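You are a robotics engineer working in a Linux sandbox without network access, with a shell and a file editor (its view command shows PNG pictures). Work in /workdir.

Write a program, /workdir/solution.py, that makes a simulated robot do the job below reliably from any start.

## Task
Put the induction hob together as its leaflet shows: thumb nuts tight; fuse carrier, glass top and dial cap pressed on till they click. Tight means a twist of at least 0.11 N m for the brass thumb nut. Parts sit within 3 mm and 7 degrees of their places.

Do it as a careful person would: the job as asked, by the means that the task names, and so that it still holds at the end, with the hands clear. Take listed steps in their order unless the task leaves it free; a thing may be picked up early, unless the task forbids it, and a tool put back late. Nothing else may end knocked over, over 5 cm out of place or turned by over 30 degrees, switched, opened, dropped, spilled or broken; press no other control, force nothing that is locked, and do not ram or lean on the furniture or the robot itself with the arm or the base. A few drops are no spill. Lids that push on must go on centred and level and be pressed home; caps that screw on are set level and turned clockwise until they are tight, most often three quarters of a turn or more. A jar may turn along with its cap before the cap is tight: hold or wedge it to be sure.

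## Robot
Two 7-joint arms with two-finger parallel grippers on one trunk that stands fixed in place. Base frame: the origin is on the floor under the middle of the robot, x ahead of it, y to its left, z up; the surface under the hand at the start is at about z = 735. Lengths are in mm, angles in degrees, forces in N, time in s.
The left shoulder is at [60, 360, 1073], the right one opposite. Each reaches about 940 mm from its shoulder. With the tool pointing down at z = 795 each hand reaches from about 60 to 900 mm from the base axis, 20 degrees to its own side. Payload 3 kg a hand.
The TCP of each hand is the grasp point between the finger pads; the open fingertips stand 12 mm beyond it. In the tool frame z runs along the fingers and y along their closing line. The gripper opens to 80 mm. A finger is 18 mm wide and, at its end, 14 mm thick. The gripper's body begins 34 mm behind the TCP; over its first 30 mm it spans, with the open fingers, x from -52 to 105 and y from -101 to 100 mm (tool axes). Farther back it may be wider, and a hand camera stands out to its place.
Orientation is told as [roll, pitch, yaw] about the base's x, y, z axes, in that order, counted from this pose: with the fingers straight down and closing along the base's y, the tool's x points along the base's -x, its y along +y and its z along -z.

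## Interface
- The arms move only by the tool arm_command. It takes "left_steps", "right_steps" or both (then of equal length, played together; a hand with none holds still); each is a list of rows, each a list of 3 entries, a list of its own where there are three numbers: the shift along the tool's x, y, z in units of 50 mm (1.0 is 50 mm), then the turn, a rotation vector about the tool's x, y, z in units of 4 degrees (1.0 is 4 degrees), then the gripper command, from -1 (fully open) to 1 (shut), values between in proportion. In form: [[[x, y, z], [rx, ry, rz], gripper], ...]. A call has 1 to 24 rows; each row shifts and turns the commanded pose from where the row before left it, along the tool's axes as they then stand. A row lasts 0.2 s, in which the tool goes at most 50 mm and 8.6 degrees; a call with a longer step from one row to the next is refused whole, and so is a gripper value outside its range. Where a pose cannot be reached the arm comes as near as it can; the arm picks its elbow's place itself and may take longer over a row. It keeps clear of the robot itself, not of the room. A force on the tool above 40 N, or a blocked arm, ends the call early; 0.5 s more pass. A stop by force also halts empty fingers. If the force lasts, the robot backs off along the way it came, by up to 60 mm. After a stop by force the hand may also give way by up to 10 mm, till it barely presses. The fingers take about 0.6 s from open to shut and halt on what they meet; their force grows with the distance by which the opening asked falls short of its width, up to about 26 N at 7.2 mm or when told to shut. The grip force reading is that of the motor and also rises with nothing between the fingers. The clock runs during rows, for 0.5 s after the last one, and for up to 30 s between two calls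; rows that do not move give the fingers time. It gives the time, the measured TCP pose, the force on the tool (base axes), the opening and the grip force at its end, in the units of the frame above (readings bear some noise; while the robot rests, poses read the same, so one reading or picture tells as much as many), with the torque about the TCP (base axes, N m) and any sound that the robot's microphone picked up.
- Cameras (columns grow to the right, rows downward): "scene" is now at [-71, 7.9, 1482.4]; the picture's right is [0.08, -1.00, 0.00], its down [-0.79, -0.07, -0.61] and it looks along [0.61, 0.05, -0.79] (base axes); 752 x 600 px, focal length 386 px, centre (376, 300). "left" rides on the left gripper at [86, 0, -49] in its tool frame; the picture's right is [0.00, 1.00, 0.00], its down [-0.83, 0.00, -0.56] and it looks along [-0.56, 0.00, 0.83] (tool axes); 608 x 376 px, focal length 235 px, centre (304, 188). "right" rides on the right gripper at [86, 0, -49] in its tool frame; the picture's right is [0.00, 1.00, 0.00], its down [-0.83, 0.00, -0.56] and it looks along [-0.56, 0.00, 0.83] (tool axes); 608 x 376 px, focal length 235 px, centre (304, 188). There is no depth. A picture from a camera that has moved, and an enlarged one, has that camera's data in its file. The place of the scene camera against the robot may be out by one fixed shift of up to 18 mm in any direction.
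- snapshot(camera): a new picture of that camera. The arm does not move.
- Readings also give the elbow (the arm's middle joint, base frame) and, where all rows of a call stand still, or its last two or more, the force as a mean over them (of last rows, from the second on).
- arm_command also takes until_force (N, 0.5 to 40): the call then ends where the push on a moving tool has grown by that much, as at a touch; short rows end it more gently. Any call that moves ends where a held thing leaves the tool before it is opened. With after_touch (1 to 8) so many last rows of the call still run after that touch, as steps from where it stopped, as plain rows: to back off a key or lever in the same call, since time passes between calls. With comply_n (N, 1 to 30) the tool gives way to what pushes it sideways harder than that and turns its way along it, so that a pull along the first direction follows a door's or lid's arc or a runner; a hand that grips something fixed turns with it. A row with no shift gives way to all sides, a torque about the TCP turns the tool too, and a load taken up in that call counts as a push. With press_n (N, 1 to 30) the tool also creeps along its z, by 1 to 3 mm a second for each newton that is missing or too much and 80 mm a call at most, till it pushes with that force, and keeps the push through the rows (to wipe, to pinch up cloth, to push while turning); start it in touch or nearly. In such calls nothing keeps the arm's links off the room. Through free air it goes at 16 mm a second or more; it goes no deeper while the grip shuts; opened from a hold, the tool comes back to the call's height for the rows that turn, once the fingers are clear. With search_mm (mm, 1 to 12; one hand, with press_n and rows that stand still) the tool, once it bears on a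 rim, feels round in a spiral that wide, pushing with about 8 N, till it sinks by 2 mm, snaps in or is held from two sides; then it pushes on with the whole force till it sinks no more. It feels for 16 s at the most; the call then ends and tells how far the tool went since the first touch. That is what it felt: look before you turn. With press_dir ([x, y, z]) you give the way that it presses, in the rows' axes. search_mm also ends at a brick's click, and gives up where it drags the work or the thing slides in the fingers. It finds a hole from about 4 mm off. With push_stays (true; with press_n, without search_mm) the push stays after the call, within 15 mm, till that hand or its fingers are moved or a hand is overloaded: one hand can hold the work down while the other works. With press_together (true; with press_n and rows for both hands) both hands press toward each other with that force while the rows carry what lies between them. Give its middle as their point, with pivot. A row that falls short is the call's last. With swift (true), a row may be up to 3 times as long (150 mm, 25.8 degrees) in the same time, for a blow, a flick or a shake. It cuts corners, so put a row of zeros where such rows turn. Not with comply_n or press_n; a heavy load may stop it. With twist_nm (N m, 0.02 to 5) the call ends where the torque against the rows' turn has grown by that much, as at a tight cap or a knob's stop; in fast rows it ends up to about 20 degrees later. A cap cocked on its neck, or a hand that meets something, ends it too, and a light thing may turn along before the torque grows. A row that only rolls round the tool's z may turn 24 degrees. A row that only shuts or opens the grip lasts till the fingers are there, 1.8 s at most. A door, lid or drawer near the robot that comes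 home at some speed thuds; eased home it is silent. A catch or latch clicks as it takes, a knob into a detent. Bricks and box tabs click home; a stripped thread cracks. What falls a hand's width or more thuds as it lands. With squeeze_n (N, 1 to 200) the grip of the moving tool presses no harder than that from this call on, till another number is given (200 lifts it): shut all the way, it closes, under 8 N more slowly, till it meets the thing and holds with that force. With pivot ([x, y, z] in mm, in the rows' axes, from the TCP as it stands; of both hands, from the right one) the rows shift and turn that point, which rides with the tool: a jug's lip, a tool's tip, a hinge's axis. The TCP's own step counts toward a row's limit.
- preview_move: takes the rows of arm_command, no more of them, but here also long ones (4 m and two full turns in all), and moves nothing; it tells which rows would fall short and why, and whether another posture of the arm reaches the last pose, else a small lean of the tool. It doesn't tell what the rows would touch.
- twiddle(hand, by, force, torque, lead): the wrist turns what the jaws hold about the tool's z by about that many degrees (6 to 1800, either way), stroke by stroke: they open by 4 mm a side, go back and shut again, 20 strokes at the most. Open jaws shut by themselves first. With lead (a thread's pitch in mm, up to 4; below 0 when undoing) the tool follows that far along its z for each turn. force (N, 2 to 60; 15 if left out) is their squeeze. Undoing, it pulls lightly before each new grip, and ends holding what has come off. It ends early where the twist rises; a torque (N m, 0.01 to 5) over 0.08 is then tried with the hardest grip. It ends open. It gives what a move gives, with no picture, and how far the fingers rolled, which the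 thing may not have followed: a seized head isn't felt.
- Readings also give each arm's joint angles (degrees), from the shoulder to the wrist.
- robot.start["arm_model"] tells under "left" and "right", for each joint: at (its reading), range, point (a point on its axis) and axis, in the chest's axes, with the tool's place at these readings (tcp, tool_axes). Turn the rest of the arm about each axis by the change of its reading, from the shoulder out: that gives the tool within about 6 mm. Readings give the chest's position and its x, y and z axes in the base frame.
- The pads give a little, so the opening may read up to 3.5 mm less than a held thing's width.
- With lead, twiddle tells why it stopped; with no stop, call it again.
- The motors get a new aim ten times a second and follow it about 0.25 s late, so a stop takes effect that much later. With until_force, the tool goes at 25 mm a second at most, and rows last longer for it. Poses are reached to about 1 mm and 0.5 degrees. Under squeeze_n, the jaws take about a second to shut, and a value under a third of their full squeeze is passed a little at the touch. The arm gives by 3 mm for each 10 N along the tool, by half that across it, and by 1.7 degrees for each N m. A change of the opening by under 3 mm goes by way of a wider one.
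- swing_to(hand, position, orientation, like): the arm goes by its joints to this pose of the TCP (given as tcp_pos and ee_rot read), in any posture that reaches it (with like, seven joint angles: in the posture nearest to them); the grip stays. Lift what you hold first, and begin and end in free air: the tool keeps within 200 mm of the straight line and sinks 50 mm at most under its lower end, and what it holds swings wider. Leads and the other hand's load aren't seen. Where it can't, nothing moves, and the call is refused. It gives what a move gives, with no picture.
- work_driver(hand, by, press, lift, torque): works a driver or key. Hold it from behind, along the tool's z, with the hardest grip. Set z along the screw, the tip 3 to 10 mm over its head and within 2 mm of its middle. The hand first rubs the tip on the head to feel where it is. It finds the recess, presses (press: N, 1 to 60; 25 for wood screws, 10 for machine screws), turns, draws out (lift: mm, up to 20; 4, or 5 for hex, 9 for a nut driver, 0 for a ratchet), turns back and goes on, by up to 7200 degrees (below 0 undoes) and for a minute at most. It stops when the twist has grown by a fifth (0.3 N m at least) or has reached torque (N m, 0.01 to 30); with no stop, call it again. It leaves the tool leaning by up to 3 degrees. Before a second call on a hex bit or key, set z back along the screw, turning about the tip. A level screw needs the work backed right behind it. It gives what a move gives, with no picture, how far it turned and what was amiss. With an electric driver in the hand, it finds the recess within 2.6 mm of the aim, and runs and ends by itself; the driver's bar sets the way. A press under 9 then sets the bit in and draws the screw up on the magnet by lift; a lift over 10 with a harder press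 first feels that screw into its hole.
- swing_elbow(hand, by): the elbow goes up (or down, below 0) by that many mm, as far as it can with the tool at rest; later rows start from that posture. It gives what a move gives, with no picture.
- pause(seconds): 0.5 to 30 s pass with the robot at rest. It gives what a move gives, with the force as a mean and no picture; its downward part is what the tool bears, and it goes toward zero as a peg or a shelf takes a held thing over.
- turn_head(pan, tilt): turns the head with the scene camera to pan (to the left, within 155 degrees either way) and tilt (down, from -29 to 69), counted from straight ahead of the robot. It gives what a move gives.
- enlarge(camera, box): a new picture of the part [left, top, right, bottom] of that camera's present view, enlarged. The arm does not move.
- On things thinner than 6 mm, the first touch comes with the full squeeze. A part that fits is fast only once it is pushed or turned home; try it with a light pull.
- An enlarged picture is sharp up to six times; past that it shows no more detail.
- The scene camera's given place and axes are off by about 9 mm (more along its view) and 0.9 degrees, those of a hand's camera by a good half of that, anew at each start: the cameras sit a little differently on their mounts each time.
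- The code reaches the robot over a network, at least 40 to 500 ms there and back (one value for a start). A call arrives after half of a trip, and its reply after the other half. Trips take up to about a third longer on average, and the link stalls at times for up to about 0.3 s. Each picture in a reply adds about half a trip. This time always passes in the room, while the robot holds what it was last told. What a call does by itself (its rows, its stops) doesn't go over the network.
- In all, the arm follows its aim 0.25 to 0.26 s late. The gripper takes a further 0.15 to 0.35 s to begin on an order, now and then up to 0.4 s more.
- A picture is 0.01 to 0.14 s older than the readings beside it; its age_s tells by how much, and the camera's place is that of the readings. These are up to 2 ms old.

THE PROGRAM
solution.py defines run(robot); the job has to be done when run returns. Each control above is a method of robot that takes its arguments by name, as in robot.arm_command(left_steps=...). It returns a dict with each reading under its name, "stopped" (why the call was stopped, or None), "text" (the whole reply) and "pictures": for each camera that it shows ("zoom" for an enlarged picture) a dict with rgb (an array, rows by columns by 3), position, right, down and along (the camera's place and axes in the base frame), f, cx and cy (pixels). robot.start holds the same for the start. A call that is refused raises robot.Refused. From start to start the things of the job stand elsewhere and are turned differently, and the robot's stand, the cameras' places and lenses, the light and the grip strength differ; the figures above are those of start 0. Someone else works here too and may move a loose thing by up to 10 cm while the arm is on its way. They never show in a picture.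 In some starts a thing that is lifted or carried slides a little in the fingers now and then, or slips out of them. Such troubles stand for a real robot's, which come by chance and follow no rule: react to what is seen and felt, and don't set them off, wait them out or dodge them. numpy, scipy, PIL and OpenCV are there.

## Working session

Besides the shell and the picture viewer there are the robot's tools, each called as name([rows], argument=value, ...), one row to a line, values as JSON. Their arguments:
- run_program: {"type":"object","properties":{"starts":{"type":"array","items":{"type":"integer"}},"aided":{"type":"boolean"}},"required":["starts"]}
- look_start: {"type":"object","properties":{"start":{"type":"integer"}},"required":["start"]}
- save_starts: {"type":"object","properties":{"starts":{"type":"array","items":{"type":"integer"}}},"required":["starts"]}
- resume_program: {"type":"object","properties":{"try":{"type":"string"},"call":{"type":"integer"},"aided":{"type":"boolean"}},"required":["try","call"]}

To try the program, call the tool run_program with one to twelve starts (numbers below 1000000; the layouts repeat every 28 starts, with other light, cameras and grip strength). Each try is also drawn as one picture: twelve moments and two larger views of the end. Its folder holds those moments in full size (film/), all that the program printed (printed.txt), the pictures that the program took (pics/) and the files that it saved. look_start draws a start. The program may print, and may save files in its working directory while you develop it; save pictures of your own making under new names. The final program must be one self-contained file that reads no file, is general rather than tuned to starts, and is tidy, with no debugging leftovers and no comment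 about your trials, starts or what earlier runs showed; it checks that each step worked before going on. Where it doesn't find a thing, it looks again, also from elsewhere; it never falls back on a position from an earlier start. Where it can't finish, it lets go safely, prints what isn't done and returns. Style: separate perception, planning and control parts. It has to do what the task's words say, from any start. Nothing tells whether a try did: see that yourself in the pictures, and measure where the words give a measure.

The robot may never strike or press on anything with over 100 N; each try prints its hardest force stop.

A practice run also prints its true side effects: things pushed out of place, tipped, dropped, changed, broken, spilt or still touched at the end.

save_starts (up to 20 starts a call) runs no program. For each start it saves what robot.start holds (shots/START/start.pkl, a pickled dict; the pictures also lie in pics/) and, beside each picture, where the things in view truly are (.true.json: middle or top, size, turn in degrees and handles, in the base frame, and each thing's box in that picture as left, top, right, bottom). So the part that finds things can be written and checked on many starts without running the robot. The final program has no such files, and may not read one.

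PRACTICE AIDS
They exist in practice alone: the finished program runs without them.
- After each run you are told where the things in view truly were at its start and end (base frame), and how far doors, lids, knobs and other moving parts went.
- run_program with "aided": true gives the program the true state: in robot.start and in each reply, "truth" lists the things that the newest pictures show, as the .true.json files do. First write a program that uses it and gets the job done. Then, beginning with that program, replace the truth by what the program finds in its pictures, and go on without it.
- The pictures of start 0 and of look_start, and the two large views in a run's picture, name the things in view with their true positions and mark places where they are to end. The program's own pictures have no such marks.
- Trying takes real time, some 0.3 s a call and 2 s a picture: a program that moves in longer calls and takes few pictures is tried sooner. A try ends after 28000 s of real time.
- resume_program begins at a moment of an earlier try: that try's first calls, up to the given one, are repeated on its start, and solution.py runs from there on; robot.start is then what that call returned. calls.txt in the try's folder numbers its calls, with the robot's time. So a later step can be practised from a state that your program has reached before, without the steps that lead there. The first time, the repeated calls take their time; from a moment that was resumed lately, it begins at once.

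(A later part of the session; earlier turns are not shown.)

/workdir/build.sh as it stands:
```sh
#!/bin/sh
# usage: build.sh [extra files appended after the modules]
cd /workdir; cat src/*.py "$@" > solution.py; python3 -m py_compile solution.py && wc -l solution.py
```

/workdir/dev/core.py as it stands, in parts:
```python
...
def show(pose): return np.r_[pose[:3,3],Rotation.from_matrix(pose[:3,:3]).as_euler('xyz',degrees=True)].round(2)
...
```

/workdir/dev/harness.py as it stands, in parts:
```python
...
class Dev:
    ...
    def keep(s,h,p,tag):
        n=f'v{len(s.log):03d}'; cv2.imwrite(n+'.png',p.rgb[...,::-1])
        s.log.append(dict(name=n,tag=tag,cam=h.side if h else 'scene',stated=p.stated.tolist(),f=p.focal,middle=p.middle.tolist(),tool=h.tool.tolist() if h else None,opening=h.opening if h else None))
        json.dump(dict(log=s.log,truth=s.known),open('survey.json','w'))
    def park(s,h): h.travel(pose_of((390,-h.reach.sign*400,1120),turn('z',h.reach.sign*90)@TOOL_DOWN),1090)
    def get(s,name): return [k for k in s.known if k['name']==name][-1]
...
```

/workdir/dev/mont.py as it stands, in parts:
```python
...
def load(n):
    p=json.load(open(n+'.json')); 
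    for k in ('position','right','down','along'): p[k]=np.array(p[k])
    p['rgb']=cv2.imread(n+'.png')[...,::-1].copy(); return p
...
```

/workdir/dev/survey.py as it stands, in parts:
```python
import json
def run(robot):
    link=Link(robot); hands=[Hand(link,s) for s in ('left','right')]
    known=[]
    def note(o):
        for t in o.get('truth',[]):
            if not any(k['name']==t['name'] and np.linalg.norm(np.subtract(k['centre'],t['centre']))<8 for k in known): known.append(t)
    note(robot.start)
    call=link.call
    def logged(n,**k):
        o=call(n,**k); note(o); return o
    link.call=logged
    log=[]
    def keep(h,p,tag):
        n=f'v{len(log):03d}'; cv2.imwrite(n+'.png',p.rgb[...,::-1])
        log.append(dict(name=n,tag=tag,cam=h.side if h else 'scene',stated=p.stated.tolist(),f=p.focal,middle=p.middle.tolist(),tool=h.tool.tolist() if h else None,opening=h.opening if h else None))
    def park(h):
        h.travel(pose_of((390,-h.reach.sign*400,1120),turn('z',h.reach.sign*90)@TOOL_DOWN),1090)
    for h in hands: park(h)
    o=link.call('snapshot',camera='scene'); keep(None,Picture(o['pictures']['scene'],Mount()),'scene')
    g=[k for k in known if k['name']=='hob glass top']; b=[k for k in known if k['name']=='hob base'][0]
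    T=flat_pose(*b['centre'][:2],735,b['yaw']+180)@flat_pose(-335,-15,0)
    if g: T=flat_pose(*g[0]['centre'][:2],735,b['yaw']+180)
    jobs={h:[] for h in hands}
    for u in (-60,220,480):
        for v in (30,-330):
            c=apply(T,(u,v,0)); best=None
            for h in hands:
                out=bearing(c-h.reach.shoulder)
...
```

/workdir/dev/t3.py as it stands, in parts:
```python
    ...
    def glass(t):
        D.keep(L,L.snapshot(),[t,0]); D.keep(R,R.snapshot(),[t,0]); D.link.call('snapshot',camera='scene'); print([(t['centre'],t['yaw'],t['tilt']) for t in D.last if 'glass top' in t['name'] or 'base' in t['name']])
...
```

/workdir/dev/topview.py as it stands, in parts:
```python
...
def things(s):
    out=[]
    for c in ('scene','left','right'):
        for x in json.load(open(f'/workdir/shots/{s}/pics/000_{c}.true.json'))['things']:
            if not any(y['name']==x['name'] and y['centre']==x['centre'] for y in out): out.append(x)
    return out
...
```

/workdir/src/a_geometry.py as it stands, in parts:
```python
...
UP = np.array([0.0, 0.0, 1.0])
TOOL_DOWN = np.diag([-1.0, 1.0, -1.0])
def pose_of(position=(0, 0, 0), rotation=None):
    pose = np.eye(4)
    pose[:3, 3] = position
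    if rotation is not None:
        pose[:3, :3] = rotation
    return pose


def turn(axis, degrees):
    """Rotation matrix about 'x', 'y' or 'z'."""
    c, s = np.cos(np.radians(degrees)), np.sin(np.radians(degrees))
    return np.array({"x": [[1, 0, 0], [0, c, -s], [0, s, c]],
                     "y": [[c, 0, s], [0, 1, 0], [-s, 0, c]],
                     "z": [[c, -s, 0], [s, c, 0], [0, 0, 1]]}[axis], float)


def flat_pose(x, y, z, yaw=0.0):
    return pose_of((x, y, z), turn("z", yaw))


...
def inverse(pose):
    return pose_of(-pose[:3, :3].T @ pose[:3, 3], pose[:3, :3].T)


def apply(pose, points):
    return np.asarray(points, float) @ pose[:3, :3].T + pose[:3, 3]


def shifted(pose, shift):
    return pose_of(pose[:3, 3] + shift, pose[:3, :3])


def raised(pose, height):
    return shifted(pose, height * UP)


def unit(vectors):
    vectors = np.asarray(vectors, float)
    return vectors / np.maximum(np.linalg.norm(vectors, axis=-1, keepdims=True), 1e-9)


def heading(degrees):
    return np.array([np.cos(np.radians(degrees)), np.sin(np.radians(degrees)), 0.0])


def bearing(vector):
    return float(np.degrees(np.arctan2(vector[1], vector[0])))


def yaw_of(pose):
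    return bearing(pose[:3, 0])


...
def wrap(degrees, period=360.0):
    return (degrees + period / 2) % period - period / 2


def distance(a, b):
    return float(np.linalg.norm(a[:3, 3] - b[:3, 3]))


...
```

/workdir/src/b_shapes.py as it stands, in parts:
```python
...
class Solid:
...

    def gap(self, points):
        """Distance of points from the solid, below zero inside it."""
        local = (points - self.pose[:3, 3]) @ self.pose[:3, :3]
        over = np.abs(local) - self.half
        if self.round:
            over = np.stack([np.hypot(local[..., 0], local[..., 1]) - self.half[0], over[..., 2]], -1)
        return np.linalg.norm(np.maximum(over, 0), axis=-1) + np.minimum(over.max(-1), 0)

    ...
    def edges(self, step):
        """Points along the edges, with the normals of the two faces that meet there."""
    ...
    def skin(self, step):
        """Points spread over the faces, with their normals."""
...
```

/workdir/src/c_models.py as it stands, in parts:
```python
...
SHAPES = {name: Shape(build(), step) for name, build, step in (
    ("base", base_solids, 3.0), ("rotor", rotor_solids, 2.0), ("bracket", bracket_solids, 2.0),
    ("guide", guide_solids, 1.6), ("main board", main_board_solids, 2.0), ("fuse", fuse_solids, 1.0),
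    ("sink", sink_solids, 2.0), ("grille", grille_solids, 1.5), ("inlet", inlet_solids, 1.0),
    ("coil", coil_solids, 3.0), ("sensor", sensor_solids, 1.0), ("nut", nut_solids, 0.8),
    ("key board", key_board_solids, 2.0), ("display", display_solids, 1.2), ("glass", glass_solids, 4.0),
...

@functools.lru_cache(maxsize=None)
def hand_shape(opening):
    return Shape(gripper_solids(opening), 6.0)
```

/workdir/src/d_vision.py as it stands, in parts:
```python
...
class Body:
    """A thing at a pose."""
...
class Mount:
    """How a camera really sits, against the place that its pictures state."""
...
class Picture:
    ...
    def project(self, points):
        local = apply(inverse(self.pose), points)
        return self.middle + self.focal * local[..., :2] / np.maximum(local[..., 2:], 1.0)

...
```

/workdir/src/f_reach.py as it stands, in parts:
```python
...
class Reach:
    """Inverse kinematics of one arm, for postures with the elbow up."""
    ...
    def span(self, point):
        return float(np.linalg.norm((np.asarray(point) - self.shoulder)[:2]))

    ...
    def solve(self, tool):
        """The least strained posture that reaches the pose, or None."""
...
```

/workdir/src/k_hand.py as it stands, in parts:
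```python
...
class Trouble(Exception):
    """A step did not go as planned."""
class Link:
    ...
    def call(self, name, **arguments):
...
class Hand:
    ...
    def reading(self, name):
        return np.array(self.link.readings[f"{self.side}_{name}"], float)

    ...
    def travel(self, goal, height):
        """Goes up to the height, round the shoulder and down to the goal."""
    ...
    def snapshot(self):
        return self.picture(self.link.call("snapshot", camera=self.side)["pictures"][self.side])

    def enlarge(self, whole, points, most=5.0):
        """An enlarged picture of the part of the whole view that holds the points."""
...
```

run_program(starts=[0], aided=true)

```text
start 0: the program ran to its end; ended at 35 s after 29 calls; force stops 0; side effects: hob top is still touched; picture: runs/016_start0/film.png
truly, at the start (base frame, mm): hob base middle [689.0, 343.0, 761.0], turned -135.0 degrees; hob fan rotor middle [759.0, -249.0, 743.0], turned 5.0 degrees; hob fan bracket middle [587.0, 443.0, 741.0], turned -133.0 degrees; air guide middle [765.0, 15.0, 748.0], turned -132.0 degrees; hob main board middle [635.0, -121.0, 746.0], turned -132.0 degrees; hob heat sink middle [634.0, 1.0, 753.0], turned -136.0 degrees; mains inlet middle [238.0, 104.0, 745.0], turned 27.0 degrees; vent grille middle [800.0, -57.0, 747.0], turned -177.0 degrees; hob coil middle [845.0, 197.0, 744.0], turned -134.0 degrees; green key board middle [670.0, -190.0, 752.0], turned -45.0 degrees; display module middle [724.0, 55.0, 744.0], turned 133.0 degrees; red fuse carrier middle [837.0, -155.0, 744.0], turned 79.0 degrees; brass thumb nut middle [430.0, 322.0, 741.0], turned -18.0 degrees; brass thumb nut middle [455.0, 365.0, 741.0],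 turned 101.0 degrees; hob glass top middle [458.0, 93.0, 778.0], turned -138.0 degrees; hob dial cap middle [322.0, 223.0, 743.0], turned -46.0 degrees
truly, at the end (base frame, mm): hob base middle [690.0, 343.0, 761.0], turned -135.0 degrees; hob fan bracket middle [587.0, 443.0, 741.0], turned -133.0 degrees; hob main board middle [635.0, -121.0, 746.0], turned -132.0 degrees; hob heat sink middle [634.0, 1.0, 753.0], turned -136.0 degrees; mains inlet middle [238.0, 104.0, 745.0], turned 27.0 degrees; hob coil middle [845.0, 197.0, 744.0], turned -134.0 degrees; heat sensor middle [376.0, -16.0, 743.0], turned 147.0 degrees; green key board middle [670.0, -190.0, 752.0], turned -45.0 degrees; brass thumb nut middle [496.0, 242.0, 741.0], turned -133.0 degrees; brass thumb nut middle [430.0, 322.0, 741.0], turned -18.0 degrees; brass thumb nut middle [455.0, 365.0, 741.0], turned 101.0 degrees; hob glass top middle [690.0, 343.0, 788.0], turned -135.0 degrees; hob dial cap middle [322.0, 223.0, 743.0], turned -46.0 degrees; glass rest middle [458.0, 93.0, 749.0], turned -138.0 degrees; hob parts rack middle [589.0, -43.0, 740.0], turned -136.0 degrees; hob leaflet middle [1064.0, 92.0, 868.0], turned -135.0 degrees
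[[[12.0, 19.0, -0.0, 147.0, -0.0, 14.0, -81.0], [-14.0, 45.0, 0.0, 96.0, -0.0, 39.0, -104.0]], [[38.0, 23.0, -0.0, 154.0, 0.0, -15.0, -49.0], [41.0, 59.0, -0.0, 75.0, 0.0, 28.0, -49.0]]]
sq  z [784.3, 782.3] tilt [0.1, 11.1] sq [-22.1, 22.7] fz [-0.5, 4.6] gap 361.3 
[[-0.6, -0.0, 1.2, 0.0, -0.1, -0.8], [-1.5, 0.8, 1.0, -0.6, 0.5, 0.4]]
up  z [802.9, 799.3] tilt [0.1, 10.8] sq [-21.4, 22.5] fz [-4.0, -2.7] gap 360.9 
up  z [923.5, 921.6] tilt [0.2, 11.0] sq [-19.9, 20.4] fz [-2.5, -3.9] gap 360.6 
p  z [924.0, 921.9] tilt [0.2, 10.9] sq [-20.6, 20.4] fz [-2.7, -3.9] gap 360.6 
[([689.0, 343.0, 761.0], -135.0, 0), ([458.0, 93.0, 918.0], -138.0, 1)]
over  z [892.1, 892.0] tilt [-0.2, 11.0] sq [-19.8, 19.2] fz [-3.5, -4.1] gap 361.0 
over  z [859.7, 858.5] tilt [0.2, 10.8] sq [-18.6, 20.6] fz [-1.8, -3.9] gap 360.5 
over  z [825.2, 825.0] tilt [-0.1, 10.9] sq [-20.1, 20.1] fz [-2.4, -3.7] gap 360.5 
over  z [808.3, 806.3] tilt [0.1, 11.5] sq [-20.5, 22.5] fz [-3.2, -3.6] gap 360.7 
[([689.0, 343.0, 761.0], -135.0, 0), ([689.0, 344.0, 802.0], -135.0, 2)]
46  z [802.7, 800.8] tilt [0.2, 11.3] sq [-23.4, 24.0] fz [-2.5, -4.8] gap 360.6 
43  z [798.0, 797.5] tilt [0.2, 10.9] sq [-23.1, 22.2] fz [-3.5, -3.7] gap 360.2 
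40  z [797.4, 795.1] tilt [-0.4, 11.4] sq [-21.7, 20.4] fz [-2.2, -1.1] gap 360.3 
37  z [794.4, 793.0] tilt [0.4, 11.5] sq [-21.5, 22.0] fz [-0.2, -0.2] gap 360.3 
34  z [793.6, 791.2] tilt [-0.1, 11.3] sq [-20.6, 24.5] fz [6.3, 5.1] gap 360.2 ['heard: snap']
[([690.0, 343.0, 761.0], -135.0, 0), ([690.0, 343.0, 788.0], -135.0, 0)]
```

```bash
cd /workdir
cat > src/g_relief.py <<'EOF'


class Relief:
    """A height map of the table and all that stands on it, with copies grown by the safety margins."""
    CORNER, SIZE = np.array([-100.0, -1200.0]), (1500, 2400)
    MARGINS = (1, 3, 6, 14)
    OVERHANG = 160

    def __init__(self, table, bodies):
        self.table = table
        self.heights = np.full(self.SIZE, table.z + 2000, np.float32)
        self._fill(table.outline(self.OVERHANG, far=-5), table.z)
        prisms = [prism for body in bodies for prism in self._prisms(body)]
        for top, points in sorted(prisms, key=lambda prism: prism[0]):
            self._fill(points, top)
        self._grown = {}

    @staticmethod
    def _prisms(body):
        for solid in body.shape.bulk:
            corners = apply(body.pose, solid.corners)
            if np.ptp(corners[:, 2]) < 60:
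                yield corners[:, 2].max(), corners
            else:
                for z in np.arange(corners[:, 2].min(), corners[:, 2].max(), 8):
                    points = body.cloud
                    yield z + 8, points[points[:, 2] > z - 8]

    def _fill(self, points, top):
        cells = np.round((points[:, 1::-1] - self.CORNER[::-1]) * 16).astype(np.int32)
        cv2.fillConvexPoly(self.heights, cv2.convexHull(cells), float(top), shift=4)

    def height(self, points, margin):
        if margin not in self._grown:
            kernel = cv2.getStructuringElement(cv2.MORPH_ELLIPSE if margin < 8 else cv2.MORPH_RECT, (2 * margin + 1,) * 2)
            self._grown[margin] = cv2.dilate(self.heights, kernel)
        cells = np.clip(np.round(points[..., :2] - self.CORNER).astype(int), 0, np.subtract(self.SIZE, 1))
        return self._grown[margin][cells[..., 0], cells[..., 1]]

    def headroom(self, points, margin):
        return float((points[:, 2] - self.height(points, margin)).min())

    def room(self, points, below=0.8):
        """The widest margin that the points keep to all sides; 0 where they would touch."""
        kept = 0
        for margin in self.MARGINS:
            if self.headroom(points, margin) < below:
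                break
            kept = margin
        return kept


def arm_points(tool, posture):
    """Points on the underside of the wrist and the forearm."""
    flange = apply(tool, (0, 0, -150))
    centres = np.vstack([flange, np.linspace(apply(tool, (0, 0, -207)), posture.wrist, 2),
                         np.linspace(posture.wrist, posture.elbow, 6)[1:]])
    ball = np.array([heading(a) * np.cos(dip) - np.sin(dip) * UP for a in range(0, 360, 30) for dip in (0, 0.8)] + [-UP])
    return (centres[:, None] + 62 * ball).reshape(-1, 3)


@dataclass
class Stance:
    """A hand at a pose that it reaches without touching anything, and what that costs in risk."""
    tool: np.ndarray
    posture: Posture
    cost: float


def stance(reach, tool, opening, relief, load=None):
    """Judges a pose of a hand, with the points of a load if given; None where it is not possible."""
    points = apply(tool, hand_points(round(opening)))
    room = relief.room(points if load is None else np.vstack([points, load]))
    posture = reach.solve(tool) if room else None
    if posture is None or posture.slack < 2 or relief.headroom(arm_points(tool, posture), 14) < 0:
        return None
    return Stance(tool, posture, posture.strain + 2.0 / room)


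def arms_apart(one, other):
    lines = [np.vstack([np.linspace(s.tool[:3, 3], s.posture.wrist, 4), np.linspace(s.posture.wrist, s.posture.elbow, 6)])
             for s in (one, other)]
    return np.linalg.norm(lines[0][:, None] - lines[1], axis=-1).min() > 190


CRADLE_OPENING = 50


def cradle(corner, rotation):
    """The tool's pose, in the glass's frame, at which its open pads straddle a corner of the glass."""
    half = SHAPES["glass"].high
    pads = sorted((np.array(list(itertools.product((-9, 9), (side * CRADLE_OPENING / 2,), (-6.5, 11.5)))) @ rotation.T
                   for side in (1, -1)), key=lambda pad: -corner[0] * pad[:, 0].mean())
    x, y = (corner[k] * (half[k] - (corner[k] * pads[k][:, k]).min()) for k in (0, 1))
    tips = [pads[k][(corner[k] * pads[k][:, k] + 0.01 * pads[k][:, 2]).argmin(), 2] for k in (0, 1)]
    return pose_of((x, y, 10.5 - np.mean(tips)), rotation)


def plan_cradles(reaches, poses, relief):
    """The cheapest two grips, at opposite corners, that hold the glass at all the poses: (cost, grips) or None."""
    def options(reach, corner):
        corners = [apply(pose, np.multiply(corner + (0,), SHAPES["glass"].high)) for pose in poses]
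        farthest = int(np.argmax([reach.span(point) for point in corners]))
        outward = bearing(corners[farthest] - reach.shoulder) - yaw_of(poses[farthest])
        inward = bearing(corner) + 180
        found = []
        for lean, camera, towards in itertools.product((0, 9, 18, 27), (0, 180), (outward, outward + wrap(inward - outward) / 2)):
            off = np.radians(towards - inward)
            if (lean == 0 and towards != outward) or lean * abs(np.sin(off)) > 15 or lean * np.cos(off) < -7:
                continue
            tipped = turn("z", towards) @ turn("y", -lean) @ turn("z", -towards)
            grip = cradle(corner, tipped @ turn("z", inward + camera) @ TOOL_DOWN)
            stances = []
            for pose in poses:
                stances.append(stance(reach, shifted(pose @ grip, -6 * pose[:3, :3] @ heading(inward)), CRADLE_OPENING, relief))
                if stances[-1] is None or reach.solve(pose @ grip) is None:
                    break
            else:
                if np.ptp([s.posture.joints[6] for s in stances]) < 170:
                    found.append((max(s.cost for s in stances) + lean / 25 + camera / 120, grip, stances))
        return min(found, key=lambda option: option[0], default=None)

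    plans = []
    for corner in itertools.product((1, -1), repeat=2):
        left = options(reaches[0], corner)
        right = left and options(reaches[1], (-corner[0], -corner[1]))
        if right and all(map(arms_apart, left[2], right[2])):
            plans.append((left[0] + right[0], (left[1], right[1])))
    return min(plans, key=lambda plan: plan[0], default=None)
EOF
python3 - <<'EOF'
s=open('/workdir/src/b_shapes.py').read()
s=s.replace('''    def gap(self, points):
        """Distance of points from the solid''','''    @functools.cached_property
    def corners(self):
        rim = [heading(a)[:2] for a in range(0, 360, 15)] if self.round else itertools.product((1, -1), repeat=2)
        return apply(self.pose, np.array([(x, y, z) for x, y in rim for z in (1, -1)]) * self.half)

    def gap(self, points):
        """Distance of points from the solid''')
open('/workdir/src/b_shapes.py','w').write(s)
s=open('/workdir/src/c_models.py').read()
s+='''

@functools.lru_cache(maxsize=None)
def hand_points(opening):
    """Points over the hand: dense on the fingers, sparse on the rest."""
    clouds = [np.vstack([solid.corners, solid.edges(step)[0], solid.skin(step)[0]])
              for solid in gripper_solids(opening) for step in [3.0 if solid.half.max() < 15 else 7.0]]
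    points = np.vstack(clouds)
    return points[points[:, 2] > -100]
'''
open('/workdir/src/c_models.py','w').write(s)
EOF
cat > src/e_find.py <<'EOF'


@dataclass
class Table:
    """The table top: a rectangle whose x axis points away from the robot."""
    pose: np.ndarray
    half: np.ndarray

    @property
    def z(self):
        return self.pose[2, 3]

    def outline(self, margin=0.0, far=None):
        x, y = self.half + margin
        back = x if far is None else self.half[0] + far
        return apply(self.pose, [(-x, -y, 0), (back, -y, 0), (back, y, 0), (-x, y, 0)])

    def inset(self, points):
        """How far each point lies inside the table's edge."""
        return (self.half - np.abs(apply(inverse(self.pose), points)[..., :2])).min(-1)
EOF
cat > src/l_pair.py <<'EOF'


class Pair:
    """Both hands, carrying the glass between them."""
    SQUEEZE = 22.0
    GIVE = 0.15

    def __init__(self, hands):
        self.hands, self.link = hands, hands[0].link
        self.grips = None

    @property
    def line(self):
        left, right = self.hands
        return unit((right.tool[:3, 3] - left.tool[:3, 3]) * (1, 1, 0))

    @property
    def squeeze(self):
        left, right = self.hands
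        return float((right.reading("force") - left.reading("force")) @ self.line / 2)

    @property
    def lift(self):
        """The upward force on both hands together; below zero while they bear a weight."""
        return float(sum(hand.reading("force")[2] for hand in self.hands))

    def move(self, goals, step=25.0, count=1, **options):
        count = max(count, *(len(hand.rows([goal], step)) for hand, goal in zip(self.hands, goals)))
        rows = {f"{hand.side}_steps": hand.rows([goal], step, count) for hand, goal in zip(self.hands, goals)}
        return self.link.call("arm_command", **rows, **options)

    def spread(self, tools, by):
        line = unit((tools[1][:3, 3] - tools[0][:3, 3]) * (1, 1, 0))
        return shifted(tools[0], -by * line), shifted(tools[1], by * line)

    def take(self, pose, grips, height):
        """Straddles two corners of the glass and presses them toward each other."""
        wide = self.spread([pose @ grip for grip in grips], 6)
        for hand, tool in zip(self.hands, wide):
            hand.asked = CRADLE_OPENING
            hand.travel(raised(tool, 60), height)
        self.move([raised(tool, 32) for tool in wide])
        self.move(wide, step=10)
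        self.move([hand.tool for hand in self.hands], count=9, press_n=self.SQUEEZE, press_together=True)
        if self.squeeze < self.SQUEEZE / 2:
            raise Trouble("the hands did not close on the glass")
        self.grips = [inverse(pose) @ hand.tool for hand in self.hands]

    def carry(self, pose, step=20.0, **options):
        """One leg of a carry; the gap between the hands is trimmed to keep the squeeze."""
        goals = [pose @ grip for grip in self.grips]
        gap = distance(*(hand.tool for hand in self.hands)) + 2 * self.GIVE * (self.squeeze - self.SQUEEZE)
        reply = self.move(self.spread(goals, (gap - distance(*goals)) / 2), step, **options)
        if self.squeeze < 5:
            raise Trouble("the glass left the hands")
        return reply

    def release(self):
        self.move(self.spread([hand.tool for hand in self.hands], 10), step=4)
        self.move([raised(hand.tool, 70) for hand in self.hands])
EOF
python3 - <<'EOF'
s=open('/workdir/dev/survey.py').read()
s=s[s.index('def run(robot):'):]
s='''def run(robot):
    D=Dev(robot); link=D.link; hands=D.hands; known=D.known; keep=D.keep; park=D.park
'''+s[s.index('    for h in hands: park(h)'):s.index("    json.dump(dict(log")]+'''    g=D.get('hob glass top'); G=flat_pose(*g['centre'][:2],763.5,g['yaw'])
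    rel=Relief(Table(T@flat_pose(272,-162,0.4),np.array([478,368.])),[Body('base',flat_pose(*b['centre'][:2],735.4,b['yaw']))])
    plan=plan_cradles([h.reach for h in hands],[G,raised(G,150)],rel)
    if plan:
        P=Pair(hands); P.take(G,plan[1],930); P.carry(raised(G,20),5); P.carry(raised(G,150))
        for h in hands:
            w=h.snapshot(); keep(h,w,['under',0]); keep(h,h.enlarge(w,apply(G,[(x,y,-28) for x in(-156,156) for y in(-118,118)])),['underzoom',0])
        o=link.call('enlarge',camera='scene',box=[188,150,564,450]); keep(None,Picture(o['pictures']['zoom'],Mount()),['under',0])
        lift=P.lift
        P.carry(raised(G,12)); P.carry(raised(G,-2),3); P.release()
        print('cost',round(plan[0],1),'lift',round(lift,1),end=' ')
    names=[k['name'] for k in known]
    print('missing',[n for n in NEED if n not in names],'nuts',names.count('brass thumb nut'))
NEED=('hob fan rotor','hob fan bracket','air guide','hob main board','hob heat sink','mains inlet','vent grille','hob coil','green key board','display module','red fuse carrier','hob dial cap','heat sensor','hob parts rack','glass rest','hob leaflet')
'''
open('/workdir/dev/survey.py','w').write(s)
EOF
./build.sh dev/harness.py dev/survey.py; cd dev; python3 -c "
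from core import *
from topview import things
print(len(hand_points(50)))
for s in range(28):
    d=pickle.load(open(f'../shots/{s}/start.pkl','rb')); RS=[Reach(k,d['arm_model'][k],d['chest position']) for k in('left','right')]
    b=[x for x in things(s) if x['name']=='hob base'][0]; g=[x for x in things(s) if x['name']=='hob glass top']
    if not g: print(s,'no glass'); continue
    g=g[0]; T=flat_pose(*g['centre'][:2],735,b['yaw']+180); G=flat_pose(*g['centre'][:2],763.5,g['yaw']); B=flat_pose(*b['centre'][:2],735.4,b['yaw'])
    t=time.time(); rel=Relief(Table(T@flat_pose(272,-162,0.4),np.array([478,368.])),[Body('base',B)])
    a=plan_cradles(RS,[G,raised(G,150)],rel); c=plan_cradles(RS,[G,raised(B,37),raised(B,90)],rel); print(s,a and round(a[0],1),c and round(c[0],1),round(time.time()-t,1),end=' | ')
"
```

```text
1155 solution.py
3126
0 None None 1.1 | 1 no glass
2 None None 0.4 | 3 None None 0.2 | 4 None None 0.3 | 5 None None 0.3 | 6 None None 0.3 | 7 no glass
8 None None 0.3 | 9 None None 0.3 | 10 None None 0.3 | 11 no glass
12 no glass
13 no glass
14 None None 0.3 | 15 no glass
16 no glass
17 None None 0.5 | 18 None None 0.3 | 19 no glass
20 no glass
21 no glass
22 None None 0.3 | 23 None None 0.3 | 24 None None 0.2 | 25 None None 0.4 | 26 None None 0.2 | 27 no glass
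```

```bash
cd /workdir/dev; python3 -c "
from core import *
d=pickle.load(open(f'../shots/0/start.pkl','rb')); RS=[Reach(k,d['arm_model'][k],d['chest position']) for k in('left','right')]
G=flat_pose(458,93,763.5,-138); B=flat_pose(689,343,735.4,-135);T=flat_pose(458,93,735,45)
rel=Relief(Table(T@flat_pose(272,-162,0.4),np.array([478,368.])),[Body('base',B)])
g=cradle((-1,-1),turn('z',45)@TOOL_DOWN); print(show(g)); t=G@g; p=apply(t,hand_points(50)); print(rel.room(p),RS[0].solve(t)); print(rel.headroom(arm_points(t,RS[0].solve(t)),14))
g=cradle((1,1),turn('z',225)@TOOL_DOWN); print(show(g)); t=G@g; p=apply(t,hand_points(50)); print(rel.room(p),RS[1].solve(t)); print(rel.headroom(arm_points(t,RS[1].solve(t)),14))
"
```

```text
[-144.89 -106.79   22.   -180.      0.   -135.  ]
6 Posture(joints=array([ 11.79,  19.12,   0.  , 146.69,  -0.  ,  14.19, -81.21]), elbow=array([ 237.62,  322.84, 1344.55]), wrist=array([408.07, 287.28, 992.5 ]), slack=27.308999863552486, strain=0.09876494447445576)
-1461.2566996639357
[144.89 106.79  22.   180.     0.    45.  ]
14 Posture(joints=array([ 37.42,  20.2 ,  -0.  , 144.49,   0.  ,  15.31, -49.58]), elbow=array([ 208.15, -246.75, 1341.08]), wrist=array([ 351.89, -136.78,  992.5 ]), slack=29.51313759663907, strain=0.07498031090820728)
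-1647.9448275906984
```

```bash
cd /workdir; python3 - <<'EOF'
s=open('src/g_relief.py').read()
s=s.replace('''        self._fill(table.outline(self.OVERHANG, far=-5), table.z)
''','''        self._fill(table.outline(2000, far=-5), table.z + 110)
        self._fill(table.outline(self.OVERHANG, far=-5), table.z)
''').replace('''with copies grown by the safety margins."""''','''with copies grown by the safety margins.

    What lies round the table is not known: the hands stay high there, and never pass its far edge.
    """''')
open('src/g_relief.py','w').write(s)
s=open('dev/survey.py').read()
s=s.replace("    g=[k for k in known if k['name']=='hob glass top']; b=","""    b=D.get('hob base'); c=apply(flat_pose(*b['centre'][:2],780,b['yaw']),(335,15,0)); q=Picture(o['pictures']['scene'],Mount()).project(c)
    link.call('enlarge',camera='scene',box=[int(v) for v in (*(q-[63,50]),*(q+[63,50]))])
    g=[k for k in known if k['name']=='hob glass top']; b=""")
open('dev/survey.py','w').write(s)
EOF
./build.sh dev/harness.py dev/survey.py; cd dev; python3 -c "
from core import *
from topview import things
for s in range(28):
    d=pickle.load(open(f'../shots/{s}/start.pkl','rb')); RS=[Reach(k,d['arm_model'][k],d['chest position']) for k in('left','right')]
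    b=[x for x in things(s) if x['name']=='hob base'][0]; g=[x for x in things(s) if x['name']=='hob glass top']
    if not g: continue
    g=g[0]; T=flat_pose(*g['centre'][:2],735,b['yaw']+180); G=flat_pose(*g['centre'][:2],763.5,g['yaw']); B=flat_pose(*b['centre'][:2],735.4,b['yaw'])
    t=time.time(); rel=Relief(Table(T@flat_pose(272,-162,0.4),np.array([478,368.])),[Body('base',B)])
    a=plan_cradles(RS,[G,raised(G,150)],rel); c=plan_cradles(RS,[G,raised(B,37),raised(B,90)],rel); print(s,a and round(a[0],1),c and round(c[0],1),round(time.time()-t,1),end=' | ')
"
```

```text
1161 solution.py
0 0.5 1.2 1.6 | 2 2.1 None 0.5 | 3 None None 0.4 | 4 0.4 0.9 0.9 | 5 0.5 1.5 0.9 | 6 0.5 1.2 0.9 | 8 0.3 None 0.8 | 9 0.6 None 0.7 | 10 0.3 None 0.7 | 14 0.3 None 0.7 | 17 0.3 1.3 0.9 | 18 0.3 2.3 0.7 | 22 0.4 1.2 0.6 | 23 0.3 1.7 0.7 | 24 0.4 0.9 0.8 | 25 0.3 None 0.7 | 26 0.9 None 0.5 | 
```

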